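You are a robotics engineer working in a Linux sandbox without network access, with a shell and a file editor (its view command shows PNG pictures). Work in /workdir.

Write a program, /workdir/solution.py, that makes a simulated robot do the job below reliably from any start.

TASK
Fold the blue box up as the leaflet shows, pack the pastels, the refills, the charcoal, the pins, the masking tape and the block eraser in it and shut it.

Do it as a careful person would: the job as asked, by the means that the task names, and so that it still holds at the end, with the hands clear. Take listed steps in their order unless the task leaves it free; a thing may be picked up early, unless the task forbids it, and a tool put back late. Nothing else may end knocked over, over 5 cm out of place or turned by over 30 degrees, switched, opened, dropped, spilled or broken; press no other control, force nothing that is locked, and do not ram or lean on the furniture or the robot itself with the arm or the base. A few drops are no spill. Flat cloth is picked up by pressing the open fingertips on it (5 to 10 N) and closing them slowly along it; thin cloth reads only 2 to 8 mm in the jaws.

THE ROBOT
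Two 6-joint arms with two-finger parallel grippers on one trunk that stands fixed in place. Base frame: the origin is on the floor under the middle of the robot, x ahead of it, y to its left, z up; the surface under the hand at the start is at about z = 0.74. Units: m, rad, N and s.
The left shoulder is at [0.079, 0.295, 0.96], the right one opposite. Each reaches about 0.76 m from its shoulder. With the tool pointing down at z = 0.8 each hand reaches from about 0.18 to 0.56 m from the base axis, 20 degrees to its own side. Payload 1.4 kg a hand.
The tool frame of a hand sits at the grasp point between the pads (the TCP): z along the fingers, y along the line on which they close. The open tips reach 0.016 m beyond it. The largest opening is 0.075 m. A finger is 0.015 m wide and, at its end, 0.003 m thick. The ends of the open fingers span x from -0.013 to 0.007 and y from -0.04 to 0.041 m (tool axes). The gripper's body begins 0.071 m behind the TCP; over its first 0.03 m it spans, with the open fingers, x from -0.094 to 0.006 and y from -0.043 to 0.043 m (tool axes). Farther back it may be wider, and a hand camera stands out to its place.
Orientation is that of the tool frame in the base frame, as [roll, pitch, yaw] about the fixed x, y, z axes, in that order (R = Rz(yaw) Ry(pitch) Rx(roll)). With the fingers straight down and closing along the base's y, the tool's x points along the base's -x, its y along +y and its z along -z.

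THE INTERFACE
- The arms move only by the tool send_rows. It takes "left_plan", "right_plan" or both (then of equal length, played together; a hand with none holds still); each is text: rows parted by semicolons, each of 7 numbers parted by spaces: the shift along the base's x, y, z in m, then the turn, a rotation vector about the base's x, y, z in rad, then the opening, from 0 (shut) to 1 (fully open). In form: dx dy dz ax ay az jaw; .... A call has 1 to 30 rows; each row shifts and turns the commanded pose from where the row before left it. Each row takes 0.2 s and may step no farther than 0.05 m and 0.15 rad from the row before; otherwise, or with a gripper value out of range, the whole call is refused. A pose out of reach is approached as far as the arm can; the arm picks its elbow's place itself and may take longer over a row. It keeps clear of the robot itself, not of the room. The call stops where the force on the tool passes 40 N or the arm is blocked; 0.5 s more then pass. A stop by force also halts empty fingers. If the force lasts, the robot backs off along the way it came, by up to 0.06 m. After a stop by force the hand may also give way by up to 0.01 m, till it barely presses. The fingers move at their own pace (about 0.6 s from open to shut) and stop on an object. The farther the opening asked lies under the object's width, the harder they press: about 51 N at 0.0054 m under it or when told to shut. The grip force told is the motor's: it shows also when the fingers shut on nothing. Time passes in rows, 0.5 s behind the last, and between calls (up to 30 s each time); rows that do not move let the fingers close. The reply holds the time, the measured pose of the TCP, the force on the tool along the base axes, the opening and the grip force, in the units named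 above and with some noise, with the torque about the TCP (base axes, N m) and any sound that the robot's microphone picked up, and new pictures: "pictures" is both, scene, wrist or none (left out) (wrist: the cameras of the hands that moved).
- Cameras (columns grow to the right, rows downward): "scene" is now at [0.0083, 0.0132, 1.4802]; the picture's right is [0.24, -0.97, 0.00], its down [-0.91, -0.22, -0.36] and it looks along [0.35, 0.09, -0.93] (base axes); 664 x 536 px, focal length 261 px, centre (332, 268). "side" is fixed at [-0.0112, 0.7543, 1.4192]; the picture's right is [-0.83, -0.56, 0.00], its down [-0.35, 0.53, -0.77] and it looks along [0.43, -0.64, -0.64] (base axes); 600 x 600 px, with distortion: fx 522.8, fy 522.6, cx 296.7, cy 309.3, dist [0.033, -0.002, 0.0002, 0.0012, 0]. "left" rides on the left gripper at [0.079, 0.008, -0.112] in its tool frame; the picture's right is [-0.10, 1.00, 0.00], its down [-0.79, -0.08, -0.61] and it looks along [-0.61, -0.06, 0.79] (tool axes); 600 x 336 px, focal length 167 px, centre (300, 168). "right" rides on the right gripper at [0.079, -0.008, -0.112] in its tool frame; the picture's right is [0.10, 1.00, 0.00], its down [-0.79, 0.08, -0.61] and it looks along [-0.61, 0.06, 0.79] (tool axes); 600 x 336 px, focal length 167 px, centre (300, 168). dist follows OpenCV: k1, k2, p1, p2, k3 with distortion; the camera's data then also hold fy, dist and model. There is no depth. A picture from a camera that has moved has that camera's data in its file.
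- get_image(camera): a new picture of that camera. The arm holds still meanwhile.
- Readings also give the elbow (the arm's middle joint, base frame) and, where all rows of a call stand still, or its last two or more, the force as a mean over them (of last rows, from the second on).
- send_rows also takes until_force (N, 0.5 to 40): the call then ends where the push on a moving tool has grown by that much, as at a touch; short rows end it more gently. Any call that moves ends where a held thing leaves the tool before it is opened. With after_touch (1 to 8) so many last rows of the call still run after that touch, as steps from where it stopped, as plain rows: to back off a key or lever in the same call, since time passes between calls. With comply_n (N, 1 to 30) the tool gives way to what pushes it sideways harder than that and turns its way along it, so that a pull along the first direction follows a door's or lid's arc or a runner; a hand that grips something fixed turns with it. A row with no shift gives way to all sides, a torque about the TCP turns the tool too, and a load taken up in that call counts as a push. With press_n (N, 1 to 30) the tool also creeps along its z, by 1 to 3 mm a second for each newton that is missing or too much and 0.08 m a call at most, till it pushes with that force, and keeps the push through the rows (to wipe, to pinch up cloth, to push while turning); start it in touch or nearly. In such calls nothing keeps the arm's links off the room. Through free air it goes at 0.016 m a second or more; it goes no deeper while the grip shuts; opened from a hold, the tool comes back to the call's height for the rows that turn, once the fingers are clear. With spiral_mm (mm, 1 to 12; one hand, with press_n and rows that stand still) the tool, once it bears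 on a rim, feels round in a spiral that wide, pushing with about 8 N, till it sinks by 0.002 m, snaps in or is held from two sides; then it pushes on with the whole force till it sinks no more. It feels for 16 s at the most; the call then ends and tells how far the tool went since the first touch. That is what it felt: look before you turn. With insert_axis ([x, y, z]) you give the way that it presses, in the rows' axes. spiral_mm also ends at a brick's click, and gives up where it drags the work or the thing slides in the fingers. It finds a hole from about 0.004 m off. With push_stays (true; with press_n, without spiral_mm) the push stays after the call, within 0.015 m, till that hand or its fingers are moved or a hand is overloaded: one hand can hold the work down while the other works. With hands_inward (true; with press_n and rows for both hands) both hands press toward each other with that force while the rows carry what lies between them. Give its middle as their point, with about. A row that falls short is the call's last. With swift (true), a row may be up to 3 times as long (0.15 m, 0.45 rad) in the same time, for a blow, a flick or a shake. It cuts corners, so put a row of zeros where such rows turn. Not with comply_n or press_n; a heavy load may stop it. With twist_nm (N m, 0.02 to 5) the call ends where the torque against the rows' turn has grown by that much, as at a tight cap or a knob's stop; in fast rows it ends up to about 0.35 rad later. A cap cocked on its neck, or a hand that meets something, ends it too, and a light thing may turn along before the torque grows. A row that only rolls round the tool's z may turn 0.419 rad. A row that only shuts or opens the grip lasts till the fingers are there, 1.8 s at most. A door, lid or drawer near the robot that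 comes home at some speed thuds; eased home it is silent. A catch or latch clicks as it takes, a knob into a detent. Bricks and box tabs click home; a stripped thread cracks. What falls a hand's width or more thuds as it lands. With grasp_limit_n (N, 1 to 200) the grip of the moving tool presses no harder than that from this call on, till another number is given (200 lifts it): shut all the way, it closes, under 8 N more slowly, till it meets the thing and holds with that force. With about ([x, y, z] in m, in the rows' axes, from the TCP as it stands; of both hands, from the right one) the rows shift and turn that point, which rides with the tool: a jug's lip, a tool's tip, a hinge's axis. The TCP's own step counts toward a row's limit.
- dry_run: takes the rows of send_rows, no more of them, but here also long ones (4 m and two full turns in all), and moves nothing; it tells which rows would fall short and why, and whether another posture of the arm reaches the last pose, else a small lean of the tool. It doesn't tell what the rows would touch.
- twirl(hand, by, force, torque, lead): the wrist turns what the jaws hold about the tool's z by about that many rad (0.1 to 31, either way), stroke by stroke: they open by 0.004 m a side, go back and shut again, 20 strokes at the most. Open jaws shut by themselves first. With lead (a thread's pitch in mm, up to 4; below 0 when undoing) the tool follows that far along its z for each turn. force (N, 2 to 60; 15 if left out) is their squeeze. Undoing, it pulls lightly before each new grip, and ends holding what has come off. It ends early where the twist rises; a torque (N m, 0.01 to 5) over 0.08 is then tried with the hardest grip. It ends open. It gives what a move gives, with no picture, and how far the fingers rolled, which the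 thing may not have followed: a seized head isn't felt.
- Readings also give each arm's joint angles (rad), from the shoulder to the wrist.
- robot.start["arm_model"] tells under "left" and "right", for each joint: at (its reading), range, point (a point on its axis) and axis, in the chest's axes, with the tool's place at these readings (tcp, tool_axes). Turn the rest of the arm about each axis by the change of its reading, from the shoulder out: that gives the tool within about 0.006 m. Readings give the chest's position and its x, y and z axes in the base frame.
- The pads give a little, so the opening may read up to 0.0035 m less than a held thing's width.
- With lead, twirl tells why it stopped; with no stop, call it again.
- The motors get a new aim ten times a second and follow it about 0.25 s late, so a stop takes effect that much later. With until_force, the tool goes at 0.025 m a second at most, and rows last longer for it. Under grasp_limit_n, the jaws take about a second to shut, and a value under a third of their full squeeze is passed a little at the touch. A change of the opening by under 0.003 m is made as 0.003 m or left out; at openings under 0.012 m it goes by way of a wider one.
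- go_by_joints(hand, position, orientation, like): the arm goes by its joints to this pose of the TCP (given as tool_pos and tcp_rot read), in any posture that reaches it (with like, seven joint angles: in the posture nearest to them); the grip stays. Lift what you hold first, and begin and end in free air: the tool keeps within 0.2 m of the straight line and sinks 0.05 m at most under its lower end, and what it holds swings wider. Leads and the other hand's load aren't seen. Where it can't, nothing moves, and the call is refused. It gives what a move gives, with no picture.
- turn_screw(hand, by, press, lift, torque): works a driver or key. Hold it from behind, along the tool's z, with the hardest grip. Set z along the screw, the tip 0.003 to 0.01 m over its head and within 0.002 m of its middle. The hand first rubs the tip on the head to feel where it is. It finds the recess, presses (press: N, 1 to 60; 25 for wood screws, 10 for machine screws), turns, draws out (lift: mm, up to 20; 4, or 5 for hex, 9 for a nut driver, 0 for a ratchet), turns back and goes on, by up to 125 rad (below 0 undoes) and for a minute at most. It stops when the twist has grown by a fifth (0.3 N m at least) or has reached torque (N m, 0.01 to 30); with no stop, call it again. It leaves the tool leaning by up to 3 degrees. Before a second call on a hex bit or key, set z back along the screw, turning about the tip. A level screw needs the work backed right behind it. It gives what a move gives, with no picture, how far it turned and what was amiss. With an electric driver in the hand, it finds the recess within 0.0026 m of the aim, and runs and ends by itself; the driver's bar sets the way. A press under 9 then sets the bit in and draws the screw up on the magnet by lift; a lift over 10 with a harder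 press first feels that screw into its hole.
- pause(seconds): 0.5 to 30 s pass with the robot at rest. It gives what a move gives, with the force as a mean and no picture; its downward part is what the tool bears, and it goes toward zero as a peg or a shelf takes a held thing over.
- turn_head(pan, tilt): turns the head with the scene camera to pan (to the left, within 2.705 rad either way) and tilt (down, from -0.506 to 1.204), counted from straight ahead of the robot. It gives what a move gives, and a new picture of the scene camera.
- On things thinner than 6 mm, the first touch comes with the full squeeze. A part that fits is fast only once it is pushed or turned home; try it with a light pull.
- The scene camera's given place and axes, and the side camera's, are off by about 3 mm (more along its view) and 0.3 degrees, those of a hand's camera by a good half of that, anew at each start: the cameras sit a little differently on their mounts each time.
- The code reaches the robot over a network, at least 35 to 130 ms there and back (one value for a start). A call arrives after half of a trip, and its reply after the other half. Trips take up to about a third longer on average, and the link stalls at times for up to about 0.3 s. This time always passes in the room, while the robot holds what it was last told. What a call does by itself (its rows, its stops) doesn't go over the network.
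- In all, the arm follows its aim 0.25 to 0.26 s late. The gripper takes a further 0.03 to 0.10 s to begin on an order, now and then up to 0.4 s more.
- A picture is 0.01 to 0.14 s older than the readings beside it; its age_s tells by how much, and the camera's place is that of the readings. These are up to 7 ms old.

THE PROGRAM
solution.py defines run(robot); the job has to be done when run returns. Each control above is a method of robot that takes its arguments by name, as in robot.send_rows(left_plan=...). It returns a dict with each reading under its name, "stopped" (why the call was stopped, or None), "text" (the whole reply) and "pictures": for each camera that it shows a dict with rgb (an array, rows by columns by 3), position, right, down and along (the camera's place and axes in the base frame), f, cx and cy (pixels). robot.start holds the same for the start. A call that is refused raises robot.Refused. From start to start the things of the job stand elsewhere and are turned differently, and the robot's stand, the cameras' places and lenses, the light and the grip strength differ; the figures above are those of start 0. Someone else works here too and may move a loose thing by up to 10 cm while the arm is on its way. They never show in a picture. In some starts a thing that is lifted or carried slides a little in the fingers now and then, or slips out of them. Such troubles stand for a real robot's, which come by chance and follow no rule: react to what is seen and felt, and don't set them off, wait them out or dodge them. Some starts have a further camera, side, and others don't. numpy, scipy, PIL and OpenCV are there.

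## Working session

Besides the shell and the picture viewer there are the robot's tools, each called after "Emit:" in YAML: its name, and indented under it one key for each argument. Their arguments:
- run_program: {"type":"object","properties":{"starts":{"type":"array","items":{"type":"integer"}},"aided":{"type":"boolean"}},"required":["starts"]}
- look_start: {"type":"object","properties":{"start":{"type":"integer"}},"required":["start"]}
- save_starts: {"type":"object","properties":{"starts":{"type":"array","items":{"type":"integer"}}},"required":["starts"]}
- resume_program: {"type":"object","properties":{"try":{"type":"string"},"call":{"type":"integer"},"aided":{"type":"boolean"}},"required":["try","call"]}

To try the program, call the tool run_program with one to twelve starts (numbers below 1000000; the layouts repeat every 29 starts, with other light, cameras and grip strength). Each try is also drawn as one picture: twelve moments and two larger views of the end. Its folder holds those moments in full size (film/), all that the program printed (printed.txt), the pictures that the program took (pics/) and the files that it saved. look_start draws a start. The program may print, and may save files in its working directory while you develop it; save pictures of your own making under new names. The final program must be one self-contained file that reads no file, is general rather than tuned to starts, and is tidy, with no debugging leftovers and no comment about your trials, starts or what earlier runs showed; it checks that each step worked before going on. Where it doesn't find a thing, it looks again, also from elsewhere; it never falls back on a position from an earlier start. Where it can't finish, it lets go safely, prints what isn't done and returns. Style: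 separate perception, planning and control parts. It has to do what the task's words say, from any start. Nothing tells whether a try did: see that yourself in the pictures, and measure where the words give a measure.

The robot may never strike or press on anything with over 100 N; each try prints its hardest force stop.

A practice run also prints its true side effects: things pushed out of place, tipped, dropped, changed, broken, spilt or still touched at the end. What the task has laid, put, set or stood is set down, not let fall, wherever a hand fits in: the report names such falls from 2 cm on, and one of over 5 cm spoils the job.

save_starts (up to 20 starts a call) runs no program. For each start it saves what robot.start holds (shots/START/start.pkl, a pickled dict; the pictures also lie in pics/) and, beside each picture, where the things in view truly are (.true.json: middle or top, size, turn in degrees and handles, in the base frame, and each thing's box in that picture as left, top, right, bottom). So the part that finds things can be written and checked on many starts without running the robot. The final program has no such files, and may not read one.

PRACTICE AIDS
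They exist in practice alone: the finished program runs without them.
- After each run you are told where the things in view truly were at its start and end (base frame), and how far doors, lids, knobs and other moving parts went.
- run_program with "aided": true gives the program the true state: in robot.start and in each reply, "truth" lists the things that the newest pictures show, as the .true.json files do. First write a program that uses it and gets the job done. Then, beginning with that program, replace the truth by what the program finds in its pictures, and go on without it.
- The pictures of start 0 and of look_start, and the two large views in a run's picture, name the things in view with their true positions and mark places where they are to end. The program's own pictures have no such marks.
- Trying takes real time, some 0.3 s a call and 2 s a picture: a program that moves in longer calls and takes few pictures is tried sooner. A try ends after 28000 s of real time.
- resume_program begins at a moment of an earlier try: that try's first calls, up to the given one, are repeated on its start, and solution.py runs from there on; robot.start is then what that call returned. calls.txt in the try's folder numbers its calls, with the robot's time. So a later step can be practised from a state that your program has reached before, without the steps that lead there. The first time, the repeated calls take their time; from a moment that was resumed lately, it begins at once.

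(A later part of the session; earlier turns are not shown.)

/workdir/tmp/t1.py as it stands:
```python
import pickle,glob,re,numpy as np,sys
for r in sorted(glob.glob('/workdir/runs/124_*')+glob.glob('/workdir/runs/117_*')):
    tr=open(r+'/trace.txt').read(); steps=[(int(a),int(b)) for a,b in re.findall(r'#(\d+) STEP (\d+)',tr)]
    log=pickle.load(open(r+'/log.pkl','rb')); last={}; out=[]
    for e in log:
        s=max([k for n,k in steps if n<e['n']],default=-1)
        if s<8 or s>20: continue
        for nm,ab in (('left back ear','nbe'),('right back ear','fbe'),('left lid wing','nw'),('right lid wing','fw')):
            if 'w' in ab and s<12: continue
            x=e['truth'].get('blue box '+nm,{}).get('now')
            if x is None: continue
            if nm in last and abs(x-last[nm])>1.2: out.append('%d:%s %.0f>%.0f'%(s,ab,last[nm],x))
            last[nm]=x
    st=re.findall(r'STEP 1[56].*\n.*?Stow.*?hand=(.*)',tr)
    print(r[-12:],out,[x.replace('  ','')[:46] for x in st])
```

```bash
cd /workdir; sed -n 1,470p src/e_planning.py
```

```text
# ======================================================================================
# Planning
# ======================================================================================

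class Waypoint(NamedTuple):
    """A pose of the tool, its opening, and the load that its point `at` puts on the work."""
    pose: np.ndarray
    gap: float
    force: np.ndarray = ZERO
    at: np.ndarray = TIP
    moment: np.ndarray = ZERO

    def shifted(self, u=0, v=0, z=0):
        return Waypoint(frame(origin=(u, v, z)) @ self.pose, self.gap, at=self.at)

    def opened(self, gap):
        return self._replace(gap=gap)

    def on(self, box):
        """From the box frame to the base frame."""
        turn = box.pose[:3, :3]
        return self._replace(pose=box.pose @ self.pose, force=turn @ self.force,
                             moment=turn @ self.moment)

    @property
    def wrench(self):
        return np.r_[self.force, np.cross(self.pose[:3, :3] @ self.at, self.force) + self.moment]


def hand_at(point, yaw=0, tilt=0, roll=0, gap=0, force=ZERO, at=TIP, moment=ZERO):
    """The tool with its point `at` on a point; the fingers lean by tilt toward the yaw."""
    turn, at = about(Z, yaw) @ about(Y, -tilt) @ about(X, roll) @ DOWN, np.array(at, float)
    return Waypoint(frame(turn, point - turn @ at), gap, np.array(force, float), at, moment)


PARKED = {hand: Waypoint(frame(DOWN, (250, 450 * SIDE[hand], 1000)), OPEN) for hand in HANDS}
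HOVER = 72          # height from which the fingertips come down, over the walls


# ---- the ways to do each fold, in the box frame --------------------------------------

@dataclass
class Way:
    """One way to do a step.  Its cost is in mm of clearance that it is worth giving up."""
    hand: str
    cost: float

    def keys(self):
        """Waypoints that stand for the whole motion."""
        raise NotImplementedError

    def partner_keys(self):
        """What the other hand does meanwhile, key by key."""
        return []

    def footing(self):
        """Points that need the table under them."""
        return np.empty((0, 3))

    def brinks(self):
        """Points that may be over the table or beyond it, but not right at its edge."""
        return np.empty((0, 3))

    def drift(self):
        """How far the box slides over the table meanwhile."""
        return ZERO


@dataclass
class Straddle(Way):
    """The fingers stand on either side of a panel; sense tells which one is outside."""
    name: str
    angle: float
    offset: float
    sense: int

    def __post_init__(self):
        self.panel = PANELS[self.name]
        self.origin = np.r_[self.panel.hinge, 0] + self.offset * self.panel.axis
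        self.yaw = self.panel.outward - 90 * self.sense
        self.span = self.panel.depth * cos(self.angle)


@dataclass
class Pinch(Straddle):
    """Lifts a flat panel: one finger presses inside its crease, the other takes up its edge."""
    roll: float
    INSET, PRESS, DRAW, LEVEL = 7, 23, 6, -3.2

    def pose(self, inset, height, gap, roll, opening, press=0, share=0):
        back = 3 * (roll > 0)
        point = self.origin - (inset + back * cos(roll)) * self.panel.across + height * Z
        inner = np.array([0, -self.sense * (gap / 2 + back), TIP[2]])
        waypoint = hand_at(point, self.yaw, 0, self.sense * roll, opening, -press * Z, inner)
        return waypoint._replace(at=inner + self.sense * gap * share * Y)

    def above(self):
        return self.pose(10, HOVER, OPEN, 0, OPEN)

    def lowered(self, height, press=0):
        gap = self.INSET + self.span + 9
        return self.pose(self.INSET, height, gap, self.LEVEL, gap, press, 0.45)

    def drawing(self, waypoint):
        """With a pull that bears the outer finger harder on the edge."""
        return waypoint._replace(force=waypoint.force - self.DRAW * self.panel.across)

    def shut(self):
        return self.drawing(self.pose(self.INSET - 1, CARD, self.INSET + self.span - 1, self.LEVEL, 0,
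                                      self.PRESS, 0.45))

    def inset(self, tool, gap):
        return (self.origin - apply(tool, [0, -self.sense * gap / 2, TIP[2]])) @ self.panel.across

    def rolling(self, inset, gap):
        return [self.drawing(self.pose(inset, CARD, gap, roll, 0, self.PRESS - 3))
                for roll in np.linspace(0, self.roll, 10)]

    def leaving(self, inset, gap, held):
        """The fingers open wide only once the lower one is off the card."""
        return [self.pose(inset, 6, gap + 10, self.roll, held + 7)] * 3 + [
            self.pose(inset, 8, gap + 20, self.roll, OPEN), self.pose(15, 14, OPEN, 0, OPEN), self.above()]

    def keys(self):
        return [self.above(), self.lowered(CARD), self.leaving(self.INSET, self.span + 7, 0)[3]]

    def footing(self):
        return np.array([self.origin - 4 * self.panel.across])

    def brinks(self):
        return np.array([self.origin + (self.span + 3) * self.panel.across])

    def drift(self):
        return -16 * self.panel.across


@dataclass
class Sweep(Straddle):
    """Bends a lifted panel over, to a peak from which it springs back to upright."""
    tilt: float
    peak: float
    GAP = 45

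    def pose(self, out, height, force=ZERO):
        at = [TIP_CORNER[0] * (self.tilt > 0), self.sense * self.GAP / 2, TIP[2]]
        return hand_at(self.origin + out * self.panel.across + height * Z, self.yaw, self.tilt, 0,
                       self.GAP, force, at)

    def at_angle(self, angle, effort=1):
        depth, across = self.panel.depth, self.panel.across
        moment = effort * crease_moment(self.name, angle, self.angle)
        if angle <= 90:
            lap = np.interp(angle, [40, 70], [min(11, depth * sin(self.angle) + 0.5), 11])
            push = max(5 * effort, moment / depth / max(sin(angle), 0.6))
            return self.pose(depth * cos(angle) + CARD / 2 * sin(angle),
                             CARD / 2 + depth * sin(angle) - lap, -push * across)
        radius = depth - 11
        if self.name in SIDES:      # far over, the ears' feet bear on the flat walls
            moment += effort * np.interp(angle, [130, 145], [0, 150])
        return self.pose(radius * cos(angle) + CARD / 2 * sin(angle),
                         CARD / 2 * (1 - cos(angle)) + radius * sin(angle),
                         moment / radius * (cos(angle) * Z - sin(angle) * across))

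    def beside(self, off, up):
        return self.at_angle(self.angle).shifted(*(off * self.panel.across + up * Z))

    def above(self):
        return self.pose(self.span + 14, HOVER)

    def stages(self):
        """The angles on the way: up to about upright, well beyond, and to the peak."""
        angles = np.r_[np.arange(self.angle + 6, 50, 6), np.linspace(max(52, self.angle), self.peak, 10)]
        return [part for part in np.split(angles, np.searchsorted(angles, (100, 125))) if len(part)]

    def urged(self, angle, extra):
        """With an extra push across the crease."""
        waypoint = self.at_angle(angle)
        return waypoint._replace(force=waypoint.force - extra * sin(angle) * self.panel.across)

    def lag(self, tool, angle):
        waypoint = self.at_angle(angle)
        return (apply(tool, waypoint.at) - apply(waypoint.pose, waypoint.at)) @ self.panel.across

    def leaving(self):
        return [self.at_angle(angle, max(0, (angle - 90) / (self.peak - 89)))
                for angle in np.arange(self.peak, 89, -22)] + [self.pose(20, HOVER)]

    def keys(self):
        return [self.above(), self.beside(14, 0), self.at_angle(90), self.at_angle(self.peak)]


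@dataclass
class EarTurn(Way):
    """Takes an ear of an upright side wall from above and turns it in; first is the hand's turn."""
    name: str
    angle: float
    wall: float
    first: float
    peak: float
    GAP, HEIGHT = 50, 28

    def pose(self, turn, gap, height=HEIGHT, place=None):
        hinge = PANELS[self.name].hinge
        side, end = np.sign(hinge)
        way = direction(end * (90 + side * (turn if place is None else place)))
        point = np.array([side * PANELS["far"].hinge[0], hinge[1]]) + (42 if side > 0 else 37) * way
        return hand_at(np.r_[point, height], end * (90 + side * turn) + 180 * (side > 0), gap=gap)

    def around(self, height=HEIGHT):
        lean = 30 * cos(self.wall) * np.sign(PANELS[self.name].hinge[0])
        return self.pose(self.first, self.GAP, height, self.angle).shifted(u=lean)

    def turning(self, start, end):
        return [self.pose(turn, 0) for turn in np.linspace(start, end, int(abs(end - start) / 6) + 2)[1:]]

    def keys(self):
        return [self.around(HOVER), self.around(), self.pose(90, 22, HOVER)] + [
            self.pose(turn, 0) for turn in np.linspace(self.first, self.peak, 9)]


STRIP_FOOT = np.array([PANELS["front"].hinge[1], CARD / 2])


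def is_raised(strip):
    return strip[0] > 12 or sum(strip) > 55


def strip_point(angles, beyond):
    """(v, z) on the middle plane of the front strip, beyond the inner wall's crease or before it."""
    front, top, inner = (direction(180 - total) for total in np.cumsum(angles))
    return (STRIP_FOOT + PANELS["front"].depth * front
            + (PANELS["top"].depth + min(beyond, 0)) * top + max(beyond, 0) * inner)


@dataclass
class Crack(Way):
    """Takes up the front strip and bends its two close creases, one after the other.

    Card goes on bending where it has once given way.  So the jaws hold the inner crease
    straight, with their tips at the upper one, while that one is bent.
    """
    angles: tuple
    tilt: float
    OFFSET, WEDGE, LOOSE, HELD = -15, 43, 25, 16
    UPRIGHT, LEANING, FLATTENED = (82, 0, 0), (58, 35, 0), (76, 0, 12)

    def pose(self, point, slope, gap=0, moment=0, force=(0, 0)):
        """The tip of the outer finger on a point."""
        at = [TIP_CORNER[0] if self.tilt else TIP[0], (CARD - max(gap, CARD)) / 2, TIP[2]]
        turn = about(X, 90 - slope) @ about(Y, -self.tilt) @ DOWN
        return Waypoint(frame(turn, np.r_[self.OFFSET, point] - turn @ at), gap, np.r_[0, force],
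                        np.array(at), -moment * X)

    def along(self, angles, beyond, gap=0, moment=None):
        """With a moment in the crease that is bent, and that of the front wall's own crease."""
        spring = np.clip(6 * (angles[0] - 42), -150, 220)
        push = 0 if moment is None else (spring - moment) / (48 + max(beyond, 0))
        return self.pose(strip_point(angles, beyond), sum(angles), gap, moment or 0,
                         push * direction(90 - angles[0]))

    def bending(self, start, end, beyond, moment):
        count = int(abs(np.subtract(end, start)).max() / 10) + 2
        return [self.along(angles, beyond, 0, moment) for angles in np.linspace(start, end, count)[1:]]

    @property
    def taken(self):
        """The strip's angles when it is first gripped."""
        return (20, 20, 50) if is_raised(self.angles) else (58, 3, 26)

    def approach(self):
        """Two waypoints in free air, then those that bring the inner wall between the fingers."""
        edge = strip_point(self.angles, PANELS["inner"].depth)
        if is_raised(self.angles):
            outside = min(edge[0], strip_point(self.angles, 0)[0]) - 15
            return [self.pose((outside, z), 90, OPEN) for z in (edge[1] + 30, edge[1] + 10, 42)] + [
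                self.along(self.taken, self.HELD, 20, -100)]
        under = min(16, (edge[1] - 5.5) / sin(self.WEDGE))
        tip = edge + under * direction(-self.WEDGE)
        return [self.pose(tip + shift, self.WEDGE, self.LOOSE) for shift in ((-25, 50), (-14, 1), (-2, 0))] + [
            self.along(angles, beyond, self.LOOSE, -120) for angles, beyond in (
                ((8, 5, 32), 41 - under), ((30, 6, 28), 25), ((55, 5, 25), 20), ((66, 3, 24), 16))] + [
            self.along(self.taken, self.HELD, 14, -60)]

    def regripping(self):
        """The outer finger goes round the kink, and sets the front wall up from below."""
        return [self.pose(point, slope, gap) for point, slope, gap in (
            ((-125, 58), 75, 42), ((-141, 46), 65, 48), ((-138, 11), 52, 48), ((-115, 10), 50, 48))] + [
            self.along((front, 0, 0), -12, gap, moment)
            for front, gap, moment in ((50, 40, 0), (65, 28, -40), (82, 17, -60))]

    @staticmethod
    def beyond(tool):
        """How far the fingertips are beyond the inner crease of the straight strip."""
        return length(apply(tool, TIP)[1:] - STRIP_FOOT) - PANELS["front"].depth - PANELS["top"].depth

    @staticmethod
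    def bend(tool):
        """By how much the strip is bent between its foot and the fingers."""
        return heading(apply(tool, TIP)[1:] - STRIP_FOOT) - heading(-tool[1:3, 2])

    def keys(self):
        return self.approach() + self.regripping()[2::2] + [
            self.along((16, 8, 104), self.HELD), self.along((16, 112, 0), -6),
            self.along((76, 48, 0), -6), self.along((60, 55, 0), 55, 37)]


@dataclass
class Tuck(Way):
    """Rolls the front wall up and its inner wall over, and presses the tabs into the floor."""
    tilt: float
    OFFSET, ROLL = -8, 57

    def pose(self, point, gap, roll, force=(0, 0)):
        """The leading finger on a point."""
        return hand_at(np.r_[self.OFFSET, point], 0, self.tilt, roll, gap, np.r_[0, force], [0, gap / 2, TIP[2]])

    def behind(self, point, push=0):
        """The trailing finger on a point."""
        return self.pose(point + OPEN * direction(self.ROLL), OPEN, self.ROLL, (push, 0))

    def over(self, total):
        """The leading finger on the inner wall, the three creases adding up to a total."""
        push, press = (np.interp(total, [158, 180, 205, 230], values) for values in ([5, 4, 3, 1], [0, -3, -4, -4]))
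        point = (-69, 52) + 33 * direction(180 - total) + CARD / 2 * direction(270 - total)
        span = point - (-77, 32)
        roll = np.clip(heading(span), 0, self.ROLL)
        return self.pose(point, span[0] / cos(roll), roll, (push, press))

    def clamp(self, height, press=0):
        return self.pose((-66, height), 9.5, -1, (0, -press)).opened(0)

    def start(self):
        return self.behind((-140, 14))

    def raising(self):
        return [self.behind(point, push) for point, push in (
            ((-114, 13), 0), ((-99, 23), 2), ((-88, 31), 4), ((-77, 34), 5))]

    def rolling(self):
        return [self.over(total) for total in np.linspace(130, 230, 6)] + [
            self.pose((-51, 16), 25, -1), self.pose((-56, 13), 19.5, -1)]

    def keys(self):
        return [self.start().shifted(0, -10, 50), self.start(), *self.raising(), *self.rolling()[::2],
                self.clamp(86)]


@dataclass
class Press(Way):
    """Presses with the shut fingers on the top of the front wall, or on the lid behind it."""
    v: float
    yaw: float
    tilt: float

    def pose(self, height=47, press=0):
        return hand_at([0, self.v, height], self.yaw, self.tilt, 0, 0, -press * Z)

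    def keys(self):
        return [self.pose(HOVER + 25), self.pose()]


@dataclass
class WallGrip(Way):
    """Takes an upright wall from above."""
    name: str
    offset: float
    sense: int
    tilt: float

    def pose(self, height=27, gap=0):
        panel = PANELS[self.name]
        middle = np.r_[panel.hinge, height] + self.offset * panel.axis
        middle -= 3.3 * (self.name == "front") * panel.across
        return hand_at(middle, panel.outward - 90 * self.sense, self.tilt, gap=gap)

    def keys(self):
        return [self.pose(HOVER, 48), self.pose()]


@dataclass
class Drag(Way):
    """Both hands press on the flat blank, far apart."""
    offset: float
    turn: float
    SPOTS = {"left": 225, "right": -100}

    def pair(self, height=CARD, press=0):
        return [hand_at([self.offset, self.SPOTS[hand], height], self.turn - 22 * SIDE[hand], 10, 0, 15,
                        -press * Z, TIP_CORNER) for hand in HANDS]

    def keys(self):
        return [self.pair(HOVER)[0], self.pair()[0]]

    def partner_keys(self):
        return [self.pair(HOVER)[1], self.pair()[1]]

    def footing(self):
        return np.array([[self.offset - 10, v, 0] for v in self.SPOTS.values()])


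def lid_point(back, lid, along, flap=0, down=0, out=0):
    """(v, z) so far along the lid, then down the flap, then off the outer face."""
    return (np.array([PANELS["back"].hinge[1], CARD / 2]) + 47.1 * direction(back)
            + along * direction(back + lid) + down * direction(back + lid + flap)
            + out * direction(back + lid + flap - 90))


@dataclass
class LidWay(Way):
    """The left hand works on the lid, from behind; the right hand holds the front wall."""
    back: float
    lid: float
    flap: float
    tilt: float
    MIDDLE, LID = -5, PANELS["lid"].depth

    def holding(self, height=27, gap=0, force=(0, 0), moment=0):
        """The moment presses the back of the floor on the table."""
        return hand_at([self.MIDDLE, -70.8, height], gap=gap, force=np.r_[0, force], moment=-moment * X)

    def partner_keys(self):
        return [self.holding(HOVER + 12, 35)] + [self.holding()] * (len(self.keys()) - 1)


@dataclass
class LidLift(LidWay):
    """Takes the flap and lifts the lid with the back wall, pulling the two into line."""

    def pose(self, back, down=21, gap=0, lift=0):
        rise = back - self.back
        flap = self.flap - min(0.5 * rise, 15)
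        point = lid_point(back, self.lid, self.LID + min(0.3 * rise, 8) * (lift > 0), flap, down)
        return hand_at(np.r_[self.MIDDLE, point], 0, self.tilt, back + self.lid + flap - 90, gap,
                       np.r_[0, lift * direction(back + 90)])

    def keys(self):
        return [self.pose(self.back, 75, 30), self.pose(self.back), self.pose(25), self.pose(50),
                self.pose(24, 65, 30)]


@dataclass
class LidPush(LidWay):
    """Pushes the lifted lid up from below till the back wall stands."""

    def pose(self, back, off=0, push=0):
        slope = max(back, 48)
        point = lid_point(back, self.lid, self.LID, out=CARD / 2) - 22 * direction(slope) + (off, 0)
        return hand_at(np.r_[self.MIDDLE, point], 0, self.tilt, -58, 0,
                       np.r_[0, push * direction(back + 90)], [0, -3, TIP[2]])

    def keys(self):
        return [self.pose(self.back, 40).shifted(0, 15, 35), self.pose(self.back, 40),
                self.pose(60), self.pose(94), self.pose(48, 34).shifted(0, 15, 15)]


@dataclass
class LidClose(LidWay):
    """The left hand spans lid and back wall; the right one holds against it, then guides the flap."""
    ROLL, AJAR = 66, 68

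    def spanning(self, back, lid, push=0, slant=0, off=12, out=0, brace=0):
        """The leading finger on the lid, the trailing one so far off the back wall."""
        lid = max(lid, self.lid)
        point = lid_point(back, lid, np.interp(lid, [30, 60], [48, 56]), out=CARD / 2 + out)
        trail = np.array([75.5 + off, 32]) - point
        if back < 90:
            gap, roll = min(OPEN, (point[1] - 36) / 0.92), self.ROLL
        elif length(trail) < OPEN:
            gap, roll = length(trail), min(self.ROLL, -heading(trail))
        else:
```

```bash
cd /workdir; sed -n 470,936p src/e_planning.py
```

```text
        else:
            gap, roll = OPEN, min(self.ROLL, np.arccos(min(trail[0] / OPEN, 1)) / DEG)
        force = np.r_[0, push * direction(90 + back + lid + slant)] - brace * Y
        at = [0, -gap / 2 - np.interp(back + lid + roll, [170, 185], [3, 0]), TIP[2]]
        return hand_at(np.r_[self.MIDDLE, point], 0, self.tilt, -roll, gap, force, at)

    def backstop(self, roll, push, off=0):
        return hand_at([self.MIDDLE, -75.5 - off, 30 + roll / 7], 0, self.tilt, roll, 30, push * Y,
                       [TIP[0], -15, TIP[2]])

    def pointing(self, point, force=(0, 0)):
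        return hand_at(np.r_[self.MIDDLE, point], 0, self.tilt, self.ROLL, 0, np.r_[0, force])

    def on_flap(self, lid, flap, push, down, out=2):
        return self.pointing(lid_point(90, lid, self.LID, flap, down, out), push * direction(180 + lid + flap))

    def start(self):
        return self.spanning(self.back, self.lid, out=15).shifted(0, 60, 40)

    def raising(self):
        """(left, right) waypoints till the lid leans over the box."""
        backs = np.linspace(min(self.back, 85), 90, 6)
        return [(self.spanning(back, 0, (back - backs[0]) / 20), self.holding(force=(hold, -8)))
                for back, hold in zip(backs, (0, 0, 0, 1, 1, 2))] + [
            (self.spanning(90, lid, push), self.holding(force=(hold, -8)))
            for lid, push, hold in ((12, 4, 3), (22, 6, 4), (30, 6.5, 4))]

    def handing_over(self):
        return [(self.spanning(90, 30, 6.5), self.holding(force=(4, 0)))] + [
            (self.spanning(90, lid, 6.5), self.backstop(roll, 4))
            for lid, roll in ((30, 10), (33, 25), (36, 40), (38, 55))]

    def lowering(self):
        return [(self.spanning(90, lid, push, slant, off), self.backstop(55, hold))
                for lid, push, slant, off, hold in ((45, 6.5, 3, 10, 3), (52, 6, 6, 7, 2),
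                                                    (60, 5, 8, 6, 1.5), (self.AJAR, 4.5, 10, 5, 1))]

    def withdrawing(self):
        return [self.backstop(55, 0, 6), self.backstop(55, 0, 35), self.pointing((-120, 86))]

    def ready(self):
        return self.spanning(90, self.AJAR, 4.5, 10, 1), self.on_flap(self.AJAR, self.flap, 0, 24, 15)

    def tucking(self):
        stages = [(self.AJAR, push, flap, bend, down) for push, flap, bend, down in zip(
            (4, 3, 3, 3.5), np.linspace(self.flap, 110, 4), (0, 1.5, 3.5, 5.5), (28, 26, 24, 22))]
        stages += [(72, 5, 108, 5.5, 21), (77, 5, 106, 6, 18)]
        return [(self.spanning(90, lid, push, 10, 1, brace=0.88 * bend), self.on_flap(lid, flap, bend, down))
                for lid, push, flap, bend, down in stages]

    def pressing(self):
        return [(self.spanning(90, 81, 5, 5, 1, brace=4), self.on_flap(81, 100, 5, 12)),
                (self.spanning(90, 84, 5, 0, 1), self.pointing((-85, 62))),
                (self.spanning(90, 90, 9, 0, 1), self.pointing((-95, 70)))]

    def _pairs(self):
        return ([(self.start(), self.holding(HOVER + 12, 35))] + self.raising()[::4] + self.handing_over()[2::2]
                + [(self.lowering()[-1][0], right) for right in self.withdrawing()]
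                + self.tucking()[3::2] + self.pressing()[::2])

    def keys(self):
        return [left for left, _ in self._pairs()]

    def partner_keys(self):
        return [right for _, right in self._pairs()]


@dataclass
class Grasp(Way):
    """Takes an item from above.  Spare: by how much the fingers open wider than it."""
    item: Item
    spot: np.ndarray
    turn: float
    tilt: float
    roll: float
    spare: float
    MIDDLE = (-1.5, 0, 12)

    @property
    def width(self):
        return self.item.size[0 if self.turn % 180 else 1]

    def pose(self, spare):
        """A rolled hand goes lower, so that its upper finger gets hold as well."""
        gap = min(self.width + spare, OPEN)
        waypoint = hand_at(ZERO, self.turn, self.tilt, self.roll, gap, at=self.MIDDLE)
        tips = apply(waypoint.pose, np.r_[finger_points(gap, 1, [0]), finger_points(gap, -1, [0])])
        lift = np.clip(8 - self.width * abs(sin(self.roll)), 0, 4.5) - tips[:, 2].min()
        return waypoint._replace(pose=self.spot @ waypoint.shifted(z=lift).pose)

    def above(self):
        return self.pose(OPEN).shifted(z=HOVER - 12)

    def keys(self):
        return [self.above(), self.pose(self.spare)]


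@dataclass
class Stow(Way):
    """Sets a grasped item down in its slot; one that hangs askew pivots flat between the pads."""
    grasp: Grasp
    turn: float
    tilt: float

    def pose(self, height=0, spare=7):
        lying = replace(self.grasp, spot=self.grasp.item.home, turn=self.turn, tilt=self.tilt, roll=0)
        return lying.pose(spare).shifted(z=height)

    def keys(self):
        return [self.pose(HOVER), self.pose()]


def lid_ways(kind, angles, tilts):
    return [kind("left", abs(tilt - tilts[0]) / 2, angles["back"], angles["lid"], angles["flap"], tilt)
            for tilt in tilts]


def pinches(name, angles):
    """A rolled hand comes low, so it had better lean away from the panels that stand."""
    stride, found = PANELS[name].width / 4 if name in SIDES else 15, slabs([angles])
    ways = [Pinch(hand, 2 * abs(k) + 44 - roll, name, max(angles[name], 0), k * stride, sense, roll)
            for hand in HANDS for k in (0, -1, 1) for sense in (1, -1) for roll in (44, 37)]
    gaps = [off_card(apply(way.rolling(way.INSET, way.span)[-1].pose, PALM), found) for way in ways]
    return [replace(way, cost=way.cost + max(24 - gap, 0)) for way, gap in zip(ways, gaps)]


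def sweeps(name, angle, peak):
    stride = PANELS[name].width / 4 if name in SIDES else 15
    return [Sweep(hand, abs(k) + tilt / 10, name, angle, k * stride, sense, tilt, peak)
            for hand in HANDS for k in (0, -1, 1) for sense in (1, -1) for tilt in (0, 12, 25)]


def ear_turns(name, angles, peak):
    angle, wall = angles[name], angles[PANELS[name].parent]
    return [EarTurn(hand, lead / 8, name, angle, wall, max(angle, 0) + lead, peak)
            for hand in HANDS for lead in range(0, 49, 8)]


def cracks(angles):
    return [Crack(hand, tilt / 2, angles, tilt) for hand in HANDS for tilt in (0, 10)]


def tucks():
    return [Tuck(hand, abs(tilt - 10) / 4, tilt) for hand in HANDS for tilt in (10, 0, 20)]


def presses(v):
    """Fingertips that lie across the narrow wall are the least likely to miss it."""
    return [Press(hand, cost, v, yaw, tilt) for hand in HANDS
            for cost, yaw, tilt in ((0, 90, 0), (1, -90, 0), (7, 0, 0), (12, 0, 10))]


def grips_to_slide(box):
    if box.angles["back"] > 60:     # the lid covers the walls
        return []
    names = [side for side in SIDES if box.angles[side] > 72] + ["front"] * is_upright(box.angles)
    if not names:
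        return [Drag("left", abs(offset + 30) / 20, offset, -box.yaw / 2) for offset in (-60, -30, 0, 30)]
    return [WallGrip(hand, abs(offset) / 20 + tilt / 10 + 3 * (name in SIDES), name, offset, sense, tilt)
            for name in names for hand in HANDS for offset in (0, -35, 35) for sense in (1, -1)
            for tilt in (0, 15)]


def is_upright(angles):
    """Left to itself, the front wall stands only with its inner wall down."""
    return bool(angles["front"] > 83)


def is_inside(spot):
    return bool((abs(spot[:2, 3]) < (95, 70)).all())


def offset(item, spot, other):
    """By how much an item has shifted and turned between two spots."""
    turn = 0 if item.round else abs(wrap(heading(spot[:2, 0]) - heading(other[:2, 0]), 180))
    return length(spot[:2, 3] - other[:2, 3]), turn


def is_clear(item, spot):
    """Whether an item in the box leaves room for the lid's wings and flap."""
    extent = np.full(2, item.size[0] / 2) if item.round else abs(spot[:2, :2]) @ item.size[:2] / 2
    return bool((abs(spot[:2, 3] - (0, 3.5)) + extent < (86.5, 63.5)).all())


def is_stowed(item, spot, packed):
    """Whether it leaves room as well for the items that are not packed yet."""
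    points = lattice(*(np.linspace(-size / 2, size / 2, 21) for size in item.size[:2]), [0])
    points = apply(spot, points[item.outside(*points.T[:2]) < 0.1])[:, :2]
    return is_clear(item, spot) and all(
        abs(spot[1, 3] - item.slot[1]) < 7 and other.outside(*(points - other.slot).T).min() > 0
        for other in ITEMS if other not in packed)


# ---- room ----------------------------------------------------------------------------

AMPLE = 20          # clearance beyond which more is no better
NO_ROOM = -99.0


def slabs(shapes):
    """The panels that stand off the table in any of these shapes: (frames, centres, half sizes)."""
    found = []
    for angles in shapes:
        for name, fold in panel_frames(angles).items():
            if fold[2, 2] < 0.98 or fold[2, 3] > 6 or name == "flap":
                corners = np.array(PANELS[name].outline)
                found.append((invert(fold), np.r_[corners.min(0) + corners.max(0), CARD] / 2,
                              np.r_[np.ptp(corners, axis=0), CARD] / 2))
    return found


def off_card(points, found, radii=0):
    return np.min([(length(np.maximum(abs(apply(fold, points) - centre) - half, 0)) - radii).min(-1)
                   for fold, centre, half in found], axis=0)


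def off_things(waypoint, found):
    """How near the hand comes to any of these slabs."""
    fingers = [finger_points(waypoint.gap, side, range(0, 73, 4)) for side in (1, -1)]
    return off_card(apply(waypoint.pose, np.vstack([HAND_BODY] + fingers)), found)


def off_trunk(balls):
    """From the platform that carries the arms."""
    return (length(np.maximum(balls[..., [0, 2]] - (170, 868), 0)) - RADII).min(-1)


def apart(balls, others):
    squares = ((balls ** 2).sum(-1)[..., None] + (others ** 2).sum(-1)[..., None, :]
               - 2 * balls @ others.swapaxes(-1, -2))
    return (np.sqrt(abs(squares)) - RADII - RADII[:, None]).min((-1, -2))


def poses_of(waypoints):
    return np.array([w.pose for w in waypoints]), np.array([w.gap for w in waypoints], float)


@dataclass
class Plan:
    score: float = NO_ROOM
    room: float = NO_ROOM
    box: Box = None             # where the box has to lie
    way: Way = None
    hold: Waypoint = None       # of the other hand, which presses the box on the table
    grip: Way = None            # by which the box is slid there


class Planner:
    """Chooses where the box lies, which hand does what, and how the arms get there."""
    STATION = np.array([375, -75, 0])

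    def __init__(self, belief, ground):
        self.chains = {hand: belief.true_chain(hand) for hand in HANDS}
        self.as_read, self.box, self.ground = belief.chains, belief.box, ground

    def _reach(self, hand, poses, gaps):
        """The room that an arm has at each of these poses, and its balls as the robot's own guard sees them."""
        angles, miss = self.chains[hand].solve(poses)
        balls = arm_balls(self.as_read[hand], angles, gaps)
        room = np.minimum(150 * self.chains[hand].slack(angles), off_trunk(balls) + 4)
        return np.where(miss < 0.5, room, NO_ROOM), balls

    def arrange(self, ways, shapes=(), spots=(), press=0, moves=0):
        """The best of these ways, with a hold on one of the spots if there are any.

        The more often the box has been moved for it, the less room will do.
        """
        best = self._best([self.box], [None], [0], ways, shapes, spots, press)
        if best.room - self._hazard(ways[0], self.box.pose[None])[0] >= (12, 7, 3, -np.inf)[moves]:
            return best
        moved = self._best(*self._places(), ways, shapes, spots, press)
        return max(best, moved, key=lambda plan: plan.score)

    def _best(self, boxes, grips, costs, ways, shapes, spots, press):
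        best = Plan()
        if not boxes:
            return best
        places = np.array([box.pose for box in boxes])
        rooms, balls = zip(*(self._room_of(way, places) for way in ways))
        rooms = np.minimum(rooms, AMPLE)
        charges = np.add.outer([way.cost for way in ways], costs + self._hazard(ways[0], places))
        holds = self._holds(spots, press, shapes) if len(spots) else None
        reached = {}
        for flat in np.argsort(charges - rooms, axis=None)[:400]:
            w, p = np.unravel_index(flat, rooms.shape)
            room, hold, charge = rooms[w, p], None, charges[w, p]
            if room - charge <= best.score:
                break
            if holds:
                key = (OTHER[ways[w].hand], p)
                if key not in reached:
                    reached[key] = self._reach_holds(key[0], places[p], holds, shapes)
                own, own_balls, index = reached[key]
                if not len(index):
                    continue
                own = np.minimum(own, apart(own_balls[:, None], balls[w][p]).min(1) - 12).clip(None, room)
                choice = np.argmax(own - holds[1][index])
                room, hold, charge = own[choice], holds[0][index[choice]], charge + holds[1][index[choice]]
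            if room - charge > best.score:
                best = Plan(room - charge, room, boxes[p], ways[w], hold, grips[p])
        return best

    @cached_property
    def _outline(self):
        """Points of the box that are low enough to meet other things."""
        points = mark_places(self.box.placed(0, 0, 0), np.arange(0, len(MARK_PANEL), 3))[0] - TABLE * Z
        return points[points[:, 2] < 24]

    def _hazard(self, way, places):
        """By how much the box would push other things, or stand out over the table's edge."""
        ends = places @ frame(origin=way.drift())
        push = 4 - self.ground.room(apply(ends, self._outline)).min(1)
        return push.clip(0) + (self.ground.edge + 40 - ends[:, 0, 3]).clip(0)

    def _room_of(self, way, places):
        poses, gaps = poses_of(way.keys())
        room, balls = self._reach(way.hand, places[:, None] @ poses, gaps)
        if way.partner_keys():
            others, other_gaps = poses_of(way.partner_keys())
            other, other_balls = self._reach(OTHER[way.hand], places[:, None] @ others, other_gaps)
            room = np.min([room, other, apart(balls, other_balls) - 6], axis=0)
        room = room.min(1)
        points = np.vstack([apply(pose, finger_points(gap, side, (0, 20)))
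                            for pose, gap in zip(poses, gaps) for side in (1, -1)])
        for low, spare in ((points[points[:, 2] < 8], 8), (points[points[:, 2] < 26], 24)):
            room = np.minimum(room, self.ground.room(apply(places, low)).min(1, initial=AMPLE) + spare)
        footing, brinks = (apply(places, points)[..., 0] - self.ground.edge
                           for points in (way.footing(), way.brinks()))
        return np.c_[room, 1.5 * np.c_[footing, abs(brinks)] - 6].min(1), balls

    @staticmethod
    def _holds(spots, press, shapes):
        """Waypoints that press on the spots, what each costs, and its room among the panels."""
        choices = lattice(range(len(spots)), range(-140, 141, 14), (0, 12, 22, 32, 42, 51))
        holds = [hand_at(np.r_[spots[int(k)], CARD], yaw, tilt, 0, 15, -press * Z, TIP_CORNER)
                 for k, yaw, tilt in choices]
        room = 2 * off_card(apply(poses_of(holds)[0], hand_points(15)), slabs(shapes)) + 4
        keep = room > 8
        return list(itertools.compress(holds, keep)), (choices @ [0.4, 0, 0.05])[keep], room[keep]

    def _reach_holds(self, hand, place, holds, shapes):
        poses = poses_of(holds[0])[0]
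        room, balls = self._reach(hand, place @ poses, 15)
        index = np.flatnonzero((room > 4) & (apply(place @ poses, TIP)[:, 0] > self.ground.edge + 15))
        if not len(index):
            return room[index], balls[index], index
        above = self._reach(hand, frame(origin=HOVER * Z) @ place @ poses[index], 15)[0]
        links = off_card(apply(invert(place), balls[index, 8:]), slabs(shapes), RADII[8:])
        body = apply(place @ poses[index], HAND_BODY)
        rooms = [room[index], holds[2][index], above + 6, 2 * links + 4, off_trunk(balls[index]) - 5,
                 self.ground.clearance(body).min(1) - 4, body[..., 2].min(1) - TABLE + 12]
        return np.min(rooms, axis=0), balls[index], index

    def _places(self):
        """Where the box can be slid to: the boxes, the grips for it, and what each costs."""
        here = np.array([self.box.x, self.box.y, self.box.yaw])
        places = lattice(range(335, 476, 10), range(-195, 76, 15), range(-40, 41, 8))
        places = places[places[:, 0] > self.ground.edge + 65]
        least = min(10, self.ground.room(apply(self.box.pose, self._outline)).min())
        tight = np.zeros(len(places))
        for share in (1, 0.5, 0.25, 0.75, 0.12):
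            poses = np.array([self.box.placed(*(here + share * (place - here))).pose for place in places])
            points = apply(poses.reshape(-1, 4, 4), self._outline)
            tight = np.maximum(tight, (10 if share == 1 else least) - self.ground.room(points).min(1))
            keep = (tight < 10) & (points[..., 0].max(1) < self.ground.limit + 5)
            places, tight = places[keep], tight[keep]
        boxes = [self.box.placed(*place) for place in places]
        poses = np.array([box.pose for box in [self.box] + boxes])
        grips = [grip for grip in grips_to_slide(self.box) if self._room_of(grip, poses[:1])[0][0] > 4]
        if not grips or not boxes:
            return [], [], []
        rooms = np.array([self._room_of(grip, poses)[0] for grip in grips])
        rooms = np.minimum(rooms[:, 1:], rooms[:, :1]).clip(None, AMPLE)
        choice = (rooms - [[grip.cost] for grip in grips]).argmax(0)
        costs = 3 + 1.2 * tight + length((places - self.STATION) * [1, 1, 3]) / 25
        good = np.flatnonzero(rooms[choice, np.arange(len(boxes))] > 4)
        return [boxes[k] for k in good], [grips[choice[k]] for k in good], costs[good]

    def stows(self, item, spots):
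        """The ways to put an item in its slot, each with its best grasp.  Spots: of all, in the box frame."""
        found = slabs([self.box.angles]) + [
            (invert(spot), other.size[2] / 2 * Z, np.array(other.size) / 2)
            for other, spot in spots.items() if other != item]
        turns = range(0, 360, 30 if item.round else 90 if item.size[0] < OPEN - 18 else 180)
        ways = []
        for hand in HANDS:
            grasps = self._grasps(hand, item, spots[item], turns, found)
            for turn, tilt in lattice(turns, (0, 10, 20, 30)):
                fitting = [(grasp.cost + (grasp.tilt - tilt) ** 2 / 80, k) for k, grasp in enumerate(grasps)
                           if (item.round or (grasp.turn - turn) % 180 == 0) and abs(grasp.tilt - tilt) <= 30]
                if fitting:
                    cost, best = min(fitting)
                    way = Stow(hand, cost, grasps[best], turn, tilt)
                    ways.append(replace(way, cost=cost + 3 * max(5 - off_things(way.pose(), found), 0)))
        return sorted(ways, key=lambda way: way.cost)[:30]

    def _grasps(self, hand, item, spot, turns, found):
        rolls = [0] if item.round else [0, *lattice((1, -1), (4, 8, 12, 15, 18, 21)).prod(1)]
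        grasps = [Grasp(hand, abs(tilt) / 8 + abs(roll) / 2 + (22 - spare) / 3, item, spot, turn, tilt, roll, spare)
                  for turn, tilt, roll, spare in lattice(turns, (-20, -10, 0, 10, 20, 28, 35), rolls, (22, 10))]
        poses, gaps = poses_of([key for grasp in grasps for key in grasp.keys()])
        rooms = self._reach(hand, self.box.pose @ poses, gaps)[0].reshape(-1, 2).min(1)
        usable = []
        for grasp, room in zip(itertools.compress(grasps, rooms > 3), rooms[rooms > 3]):
            free = off_things(grasp.pose(grasp.spare), found)
            if free > 1.5:
                usable.append(replace(grasp, cost=grasp.cost + max(12 - room, 0) / 2 + 2 * max(7 - free, 0)))
        return usable

    def route(self, hand, postures, goal, gap):
        """Joint angles by way of which an arm gets to a goal through free air."""
        chain, start = self.chains[hand], postures[hand][0]
        other = arm_balls(self.as_read[OTHER[hand]], *postures[OTHER[hand]])
        found, body = slabs([self.box.angles]), hand_points(max(gap, postures[hand][1]))
        to_box, parked = invert(self.box.pose), chain.solve(PARKED[hand].pose)[0]

        def room(angles):
            points, balls = apply(to_box @ chain.forward(angles)[0], body), arm_balls(self.as_read[hand], angles, gap)
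            return np.min([off_card(points, found), off_card(apply(to_box, balls[:, 8:]), found, RADII[8:]),
                           points[..., 2].min(-1) - 25, off_trunk(balls), apart(balls, other) - 8,
                           200 * chain.slack(angles) + 5])

        def raised(angles, by):
            return chain.solve(frame(origin=by * Z) @ chain.forward(angles)[0], angles)[0]

        def worth(nodes):
            path = np.vstack([np.linspace(a, b, 14) for a, b in zip([start] + nodes, nodes)])
            return min(room(path) + 2, room(np.array([start, goal])), AMPLE) - len(nodes)

        lifts = [([], [])] + [([raised(start, by)], [raised(goal, by)]) for by in (50, 110)]
        return max((up + via + down + [goal] for via in ([], [parked]) for up, down in lifts), key=worth)

    def overlooks(self, x, y):
        """For each hand that can: (hand, waypoint) from which a place on the table shows."""
        found, results, target = slabs([self.box.angles]), [], np.array([x, y, TABLE + HOVER + 25])
        for hand, chain in self.chains.items():
            points = [hand_at(target, chain.bearing(target), tilt, gap=OPEN) for tilt in (0, 15, 30)]
            poses = poses_of(points)[0]
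            usable = ((self._reach(hand, poses, OPEN)[0] > 10)
                      & (off_card(apply(invert(self.box.pose) @ poses, hand_points(OPEN)), found) > 15))
            results += [(hand, waypoint) for waypoint in itertools.compress(points, usable)][:1]
        return results

    def lookouts(self, names, cameras):
        """For each hand that can: (worth, hand, waypoint) from which the creases' angles show best."""
        columns = [3 + CREASES.index(name) for name in names]
        carried = np.flatnonzero(CARRIED[MARK_PANEL][:, np.array(columns) - 3].any(1))
        target = mark_places(self.box, carried)[0].mean(0)
        found, to_box, results = slabs([self.box.angles]), invert(self.box.pose), []
        for hand, (camera, free) in cameras.items():
            chain = self.chains[hand]
            choices = lattice((-50, -25, 0, 25, 50), (0, 20, 40), (45, 85))
            points = [hand_at(target, chain.bearing(target) + turn, tilt, gap=OPEN, at=(12, 0, TIP[2] + off))
                      for turn, tilt, off in choices]
            points = [w.shifted(z=max(0, TABLE + HOVER - apply(w.pose, TIP)[2])) for w in points]
            poses = poses_of(points)[0]
            usable = ((self._reach(hand, poses, OPEN)[0] > 12)
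                      & (off_card(apply(to_box @ poses, hand_points(OPEN)), found) > 20))
            ranked = []
            for waypoint in itertools.compress(points, usable):
                seeing = replace(camera, pose=waypoint.pose @ camera.pose)
                marks = visible_marks(seeing, free, self.box)
                slopes = mark_slopes(seeing, self.box, marks.index, marks.normal)[2][:, columns]
                ranked.append((np.log((slopes ** 2).sum(0) + 0.01).mean(), hand, waypoint))
            results += [max(ranked, key=lambda entry: entry[0])] if ranked else []
        return sorted(results, key=lambda entry: -entry[0])
```

```bash
cd /workdir; python3 tmp/t1.py; cat src/f_control.py
```

```text
117_start124 [] ['right cost=11 turn=0 tilt=0 grasp 0 t0 r0 s22', 'left cost=2 turn=0 tilt=20 grasp 0 t20 r0 s22']
117_start150 [] ['right cost=9 turn=0 tilt=0 grasp 0 t0 r0 s22', 'left cost=1 turn=0 tilt=10 grasp 0 t0 r0 s22']
117_start151 [] ['right cost=11 turn=0 tilt=0 grasp 0 t0 r0 s22', 'left cost=1 turn=0 tilt=10 grasp 0 t0 r0 s22']
117_start152 [] ['right cost=10 turn=0 tilt=0 grasp 0 t0 r0 s22', 'left cost=0 turn=330 tilt=0 grasp 0 t0 r0 s22']
117_start172 [] ['right cost=11 turn=0 tilt=0 grasp 0 t0 r0 s22', 'left cost=5 turn=0 tilt=30 grasp 0 t35 r0 s22']
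117_start174 [] ['right cost=9 turn=0 tilt=0 grasp 0 t0 r0 s22', 'left cost=1 turn=0 tilt=10 grasp 0 t10 r0 s22']
117_start175 [] ['right cost=7 turn=0 tilt=0 grasp 0 t0 r0 s22', 'left cost=1 turn=0 tilt=10 grasp 0 t0 r0 s22']
117_start177 [] ['right cost=9 turn=0 tilt=0 grasp 0 t0 r0 s22', 'left cost=2 turn=0 tilt=20 grasp 0 t20 r0 s22']
124_start184 ['11:fbe 88>77'] ['right cost=14 turn=330 tilt=30 grasp 0 t28 r0 ', 'left cost=1 turn=0 tilt=10 grasp 0 t0 r0 s22']
124_start185 ['8:nbe 90>88'] ['right cost=10 turn=330 tilt=30 grasp 0 t28 r0 ', 'left cost=0 turn=0 tilt=0 grasp 0 t0 r0 s22']
124_start186 ['11:fbe 89>69'] ['right cost=10 turn=150 tilt=0 grasp 0 t0 r0 s2', 'left cost=2 turn=0 tilt=0 grasp 120 t-10 r0 s2']
124_start187 ['16:fbe 88>82'] ['right cost=9 turn=0 tilt=0 grasp 0 t0 r0 s22', 'left cost=1 turn=0 tilt=0 grasp 0 t0 r0 s22']
124_start188 [] ['right cost=11 turn=150 tilt=0 grasp 0 t0 r0 s2', 'left cost=0 turn=210 tilt=0 grasp 0 t0 r0 s22']
124_start189 ['16:fbe 89>80'] ['right cost=11 turn=330 tilt=20 grasp 0 t20 r0 ', 'left cost=1 turn=0 tilt=0 grasp 0 t0 r0 s22']
124_start190 [] []
124_start191 [] ['right cost=14 turn=0 tilt=0 grasp 0 t0 r0 s22', 'left cost=2 turn=0 tilt=10 grasp 240 t0 r0 s22']
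124_start192 [] ['right cost=13 turn=150 tilt=0 grasp 0 t0 r0 s2', 'left cost=0 turn=210 tilt=0 grasp 120 t0 r0 s2']
124_start193 [] ['right cost=16 turn=330 tilt=20 grasp 0 t10 r0 ', 'left cost=4 turn=0 tilt=30 grasp 0 t28 r0 s22']
# ======================================================================================
# Control
# ======================================================================================

class Trouble(Exception):
    """An attempt that has to be broken off."""


class Slipped(Trouble):
    """What the fingers held has left them."""


class Arm:
    """Turns wanted joint angles and loads into rows, allowing for friction, sag and softness."""
    PLAY = np.array([1, 4, 1, 9, 8.5, 9]) / 1000                # rad that friction holds back
    STIFFNESS = np.array([200, 350, 250, 19, 10.5, 9]) * 1000   # N mm per rad

    def __init__(self, hand, chain, reply):
        self.hand, self.chain, self.sag = hand, chain, np.zeros(6)
        self.read(reply)
        self.opening = min(self.gap, OPEN)
        self.anchor()

    def read(self, reply):
        roll, pitch, yaw = np.array(reply[self.hand + "_tcp_rot"]) / DEG
        pose = frame(about(Z, yaw) @ about(Y, pitch) @ about(X, roll),
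                     1000 * np.array(reply[self.hand + "_tool_pos"]))
        self.angles = self.chain.solve(pose, np.array(reply[self.hand + "_joint angles"])[JOINTS])[0]
        self.gap = 1000 * reply[self.hand + "_finger_gap"]

    def anchor(self, commanded=None):
        """Go on from where the arm is; a stop has made that its commanded pose."""
        self.wanted = self.expected = self.aimed = self.angles
        self.commanded = self.chain.forward(self.angles)[0] if commanded is None else commanded
        self.goal, self.wrench = None, np.zeros(6)

    def take_back(self, rows, remark):
        """The call ended in the first of these rows; the remark tells by how much that fell short."""
        short, pose = re.search(r"short by ([\d.]+) m and ([\d.]+) rad", remark), self.commanded
        size = length(rows[0][:3]) + 0.2 * length(rows[0][3:6]) + 1e-9
        share = min((float(short[1]) + 0.2 * float(short[2])) / size, 1) if short else 0
        for row in [share * rows[0], *rows[1:]][::-1]:
            pose = twisted(-np.r_[1000 * row[:3], row[3:6]], pose[:3, 3]) @ pose
        self.anchor(pose)

    def learn_sag(self, trust):
        """For an arm at rest in free air.  Part of each miss is chance."""
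        self.sag = self.sag + trust * (self.expected - self.angles)
        self.expected = self.angles

    def row(self, angles, opening, wrench):
        lead = angles - self.expected
        self.aimed = np.where(abs(lead) > 3e-4,
                              angles + self.sag + self.PLAY * np.clip(lead / 0.0015, -1, 1), self.aimed)
        self.expected = np.clip(self.expected, self.aimed - self.sag - self.PLAY,
                                self.aimed - self.sag + self.PLAY)
        loaded = self.aimed + self.chain.jacobian(angles)[1].T @ wrench / self.STIFFNESS
        command = self.chain.forward(np.clip(loaded, self.chain.low + 0.002, self.chain.high - 0.002))[0]
        step = difference(command, self.commanded)
        self.wanted, self.commanded, self.opening, self.wrench = angles, command, opening, wrench
        return np.r_[step[:3] / 1000, step[3:], np.clip(opening / OPEN, 0, 1)]


class Rig:
    """Moves the hands to where they should truly be.  All waypoints are in the base frame."""

    def __init__(self, robot):
        self.robot = robot
        self.belief = Belief({hand: Chain(robot.start, hand) for hand in HANDS})
        self.arms = {hand: Arm(hand, self.belief.chains[hand], robot.start) for hand in HANDS}
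        self.clicks = 0

    def call(self, control, **arguments):
        try:
            reply = getattr(self.robot, control)(**arguments)
        except self.robot.Refused as refusal:
            raise Trouble(f"{control} was refused: {refusal}") from None
        if "left_tool_pos" in reply:
            for arm in self.arms.values():
                arm.read(reply)
        self.clicks += str(reply.get("heard", "")).count("click")
        return reply

    def postures(self):
        return {hand: (arm.angles, arm.gap) for hand, arm in self.arms.items()}

    def tool(self, hand):
        return self.belief.tool_pose(hand, self.arms[hand].angles)

    def aim(self, hand):
        arm = self.arms[hand]
        return self.belief.tool_pose(hand, arm.wanted) if arm.goal is None else arm.goal

    def here(self, hand):
        return Waypoint(self.aim(hand), self.arms[hand].opening)

    def readings_for(self, hand, pose, near=None):
        if near is None:
            near = self.belief.true_chain(hand).solve(pose)[0]
        angles, miss = self.belief.readings_for(hand, pose, near)
        if miss > 6:
            raise Trouble(f"out of the {hand} hand's reach")
        return angles

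    def move(self, paths, step=35, turn=0.11, dwell=0, sudden=False, **options):
        """Straight from waypoint to waypoint.  Sudden: the fingers get their opening at once."""
        tracks = {hand: [] for hand in paths}
        last = {hand: (self.aim(hand), self.arms[hand].opening, self.arms[hand].wrench) for hand in paths}
        for stage in zip(*paths.values()):
            count = 1
            for hand, end in zip(paths, stage):
                way = difference(end.pose, last[hand][0])
                count = max(count, int(np.ceil(max(length(way[:3]) / step, length(way[3:]) / turn,
                                                   length(end.force - last[hand][2][:3]) / 8) - 1e-6)))
            for hand, end in zip(paths, stage):
                pose, gap, wrench = last[hand]
                gap = end.gap if sudden else gap
                for share in np.arange(1, count + 1) / count:
                    near = tracks[hand][-1][0] if tracks[hand] else self.arms[hand].wanted
                    tracks[hand].append((self.readings_for(hand, blend(pose, end.pose, share), near),
                                         gap + share * (end.gap - gap), wrench + share * (end.wrench - wrench)))
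                last[hand] = (end.pose, end.gap, end.wrench)
        self._play(tracks, dwell, **options)
        for hand in paths:
            self.arms[hand].goal = last[hand][0]

    def swing(self, routes, goals, **options):
        """From node to node of each route by the joints, through free air."""
        tracks = {}
        for hand, nodes in routes.items():
            legs = zip([self.arms[hand].wanted] + nodes, nodes)
            tracks[hand] = [(angles, goals[hand].gap, np.zeros(6)) for a, b in legs
                            for angles in np.linspace(a, b, int(abs(b - a).max() / 0.09) + 2)[1:]]
        count = max(map(len, tracks.values()))
        self._play({hand: track + track[-1:] * (count - len(track)) for hand, track in tracks.items()},
                   2, **options)
        for hand in routes:
            self.arms[hand].goal = goals[hand].pose
            self.arms[hand].learn_sag(0.6)

    def settle(self, hand):
        """Nudge a hand in free air if it is not where it should be."""
        for _ in range(2):
            self.arms[hand].learn_sag(0.5)
            if length(apply(self.tool(hand), TIP) - apply(self.aim(hand), TIP)) <= 2:
                break
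            self.move({hand: [self.here(hand)]}, dwell=1)

    def _play(self, tracks, dwell, carrying=False, **options):
        stages = list(zip(*tracks.values()))
        stages += stages[-1:] * dwell
        while stages:
            rows, owners = [], []
            for index, stage in enumerate(stages):
                steps = np.array([self.arms[hand].row(*point) for hand, point in zip(tracks, stage)])
                parts = int(max(length(steps[:, :3]).max() / 0.0495, length(steps[:, 3:6]).max() / 0.149)) + 1
                steps[:, :6] /= parts
                rows += [steps] * parts
                owners += [index] * parts
            done = self._send(list(tracks), rows, carrying, options)
            stages = stages[owners[done] + 1:] if done < len(rows) else []

    def _send(self, hands, rows, carrying, options):
        """The number of rows that ran.  Card that springs out of the fingers is no trouble."""
        for first in range(0, len(rows), 30):
            plans = {hand + "_plan": "; ".join(" ".join(f"{value:.5f}" for value in row[k])
                                               for row in rows[first:first + 30])
                     for k, hand in enumerate(hands)}
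            reply = self.call("send_rows", **plans, **options)
            remarks = {hand: str(reply[key]) for hand in hands for key in reply
                       if key.startswith(hand + " hand out of reach")}
            reason = reply["stopped"] or "; ".join(remarks.values())
            if not reason:
                continue
            row = re.search(r"row (\d+)", reason)
            last = min(first + int(row[1]) - 1, len(rows) - 1) if row else first
            for k, hand in enumerate(hands):
                if reply["stopped"]:
                    self.arms[hand].anchor()
                else:
                    self.arms[hand].take_back([row[k] for row in rows[last:]], remarks.get(hand, ""))
            if "left the tool" not in reason:
                raise Trouble(reason)
            if carrying:
                raise Slipped(reason)
            return last
        return len(rows)
```

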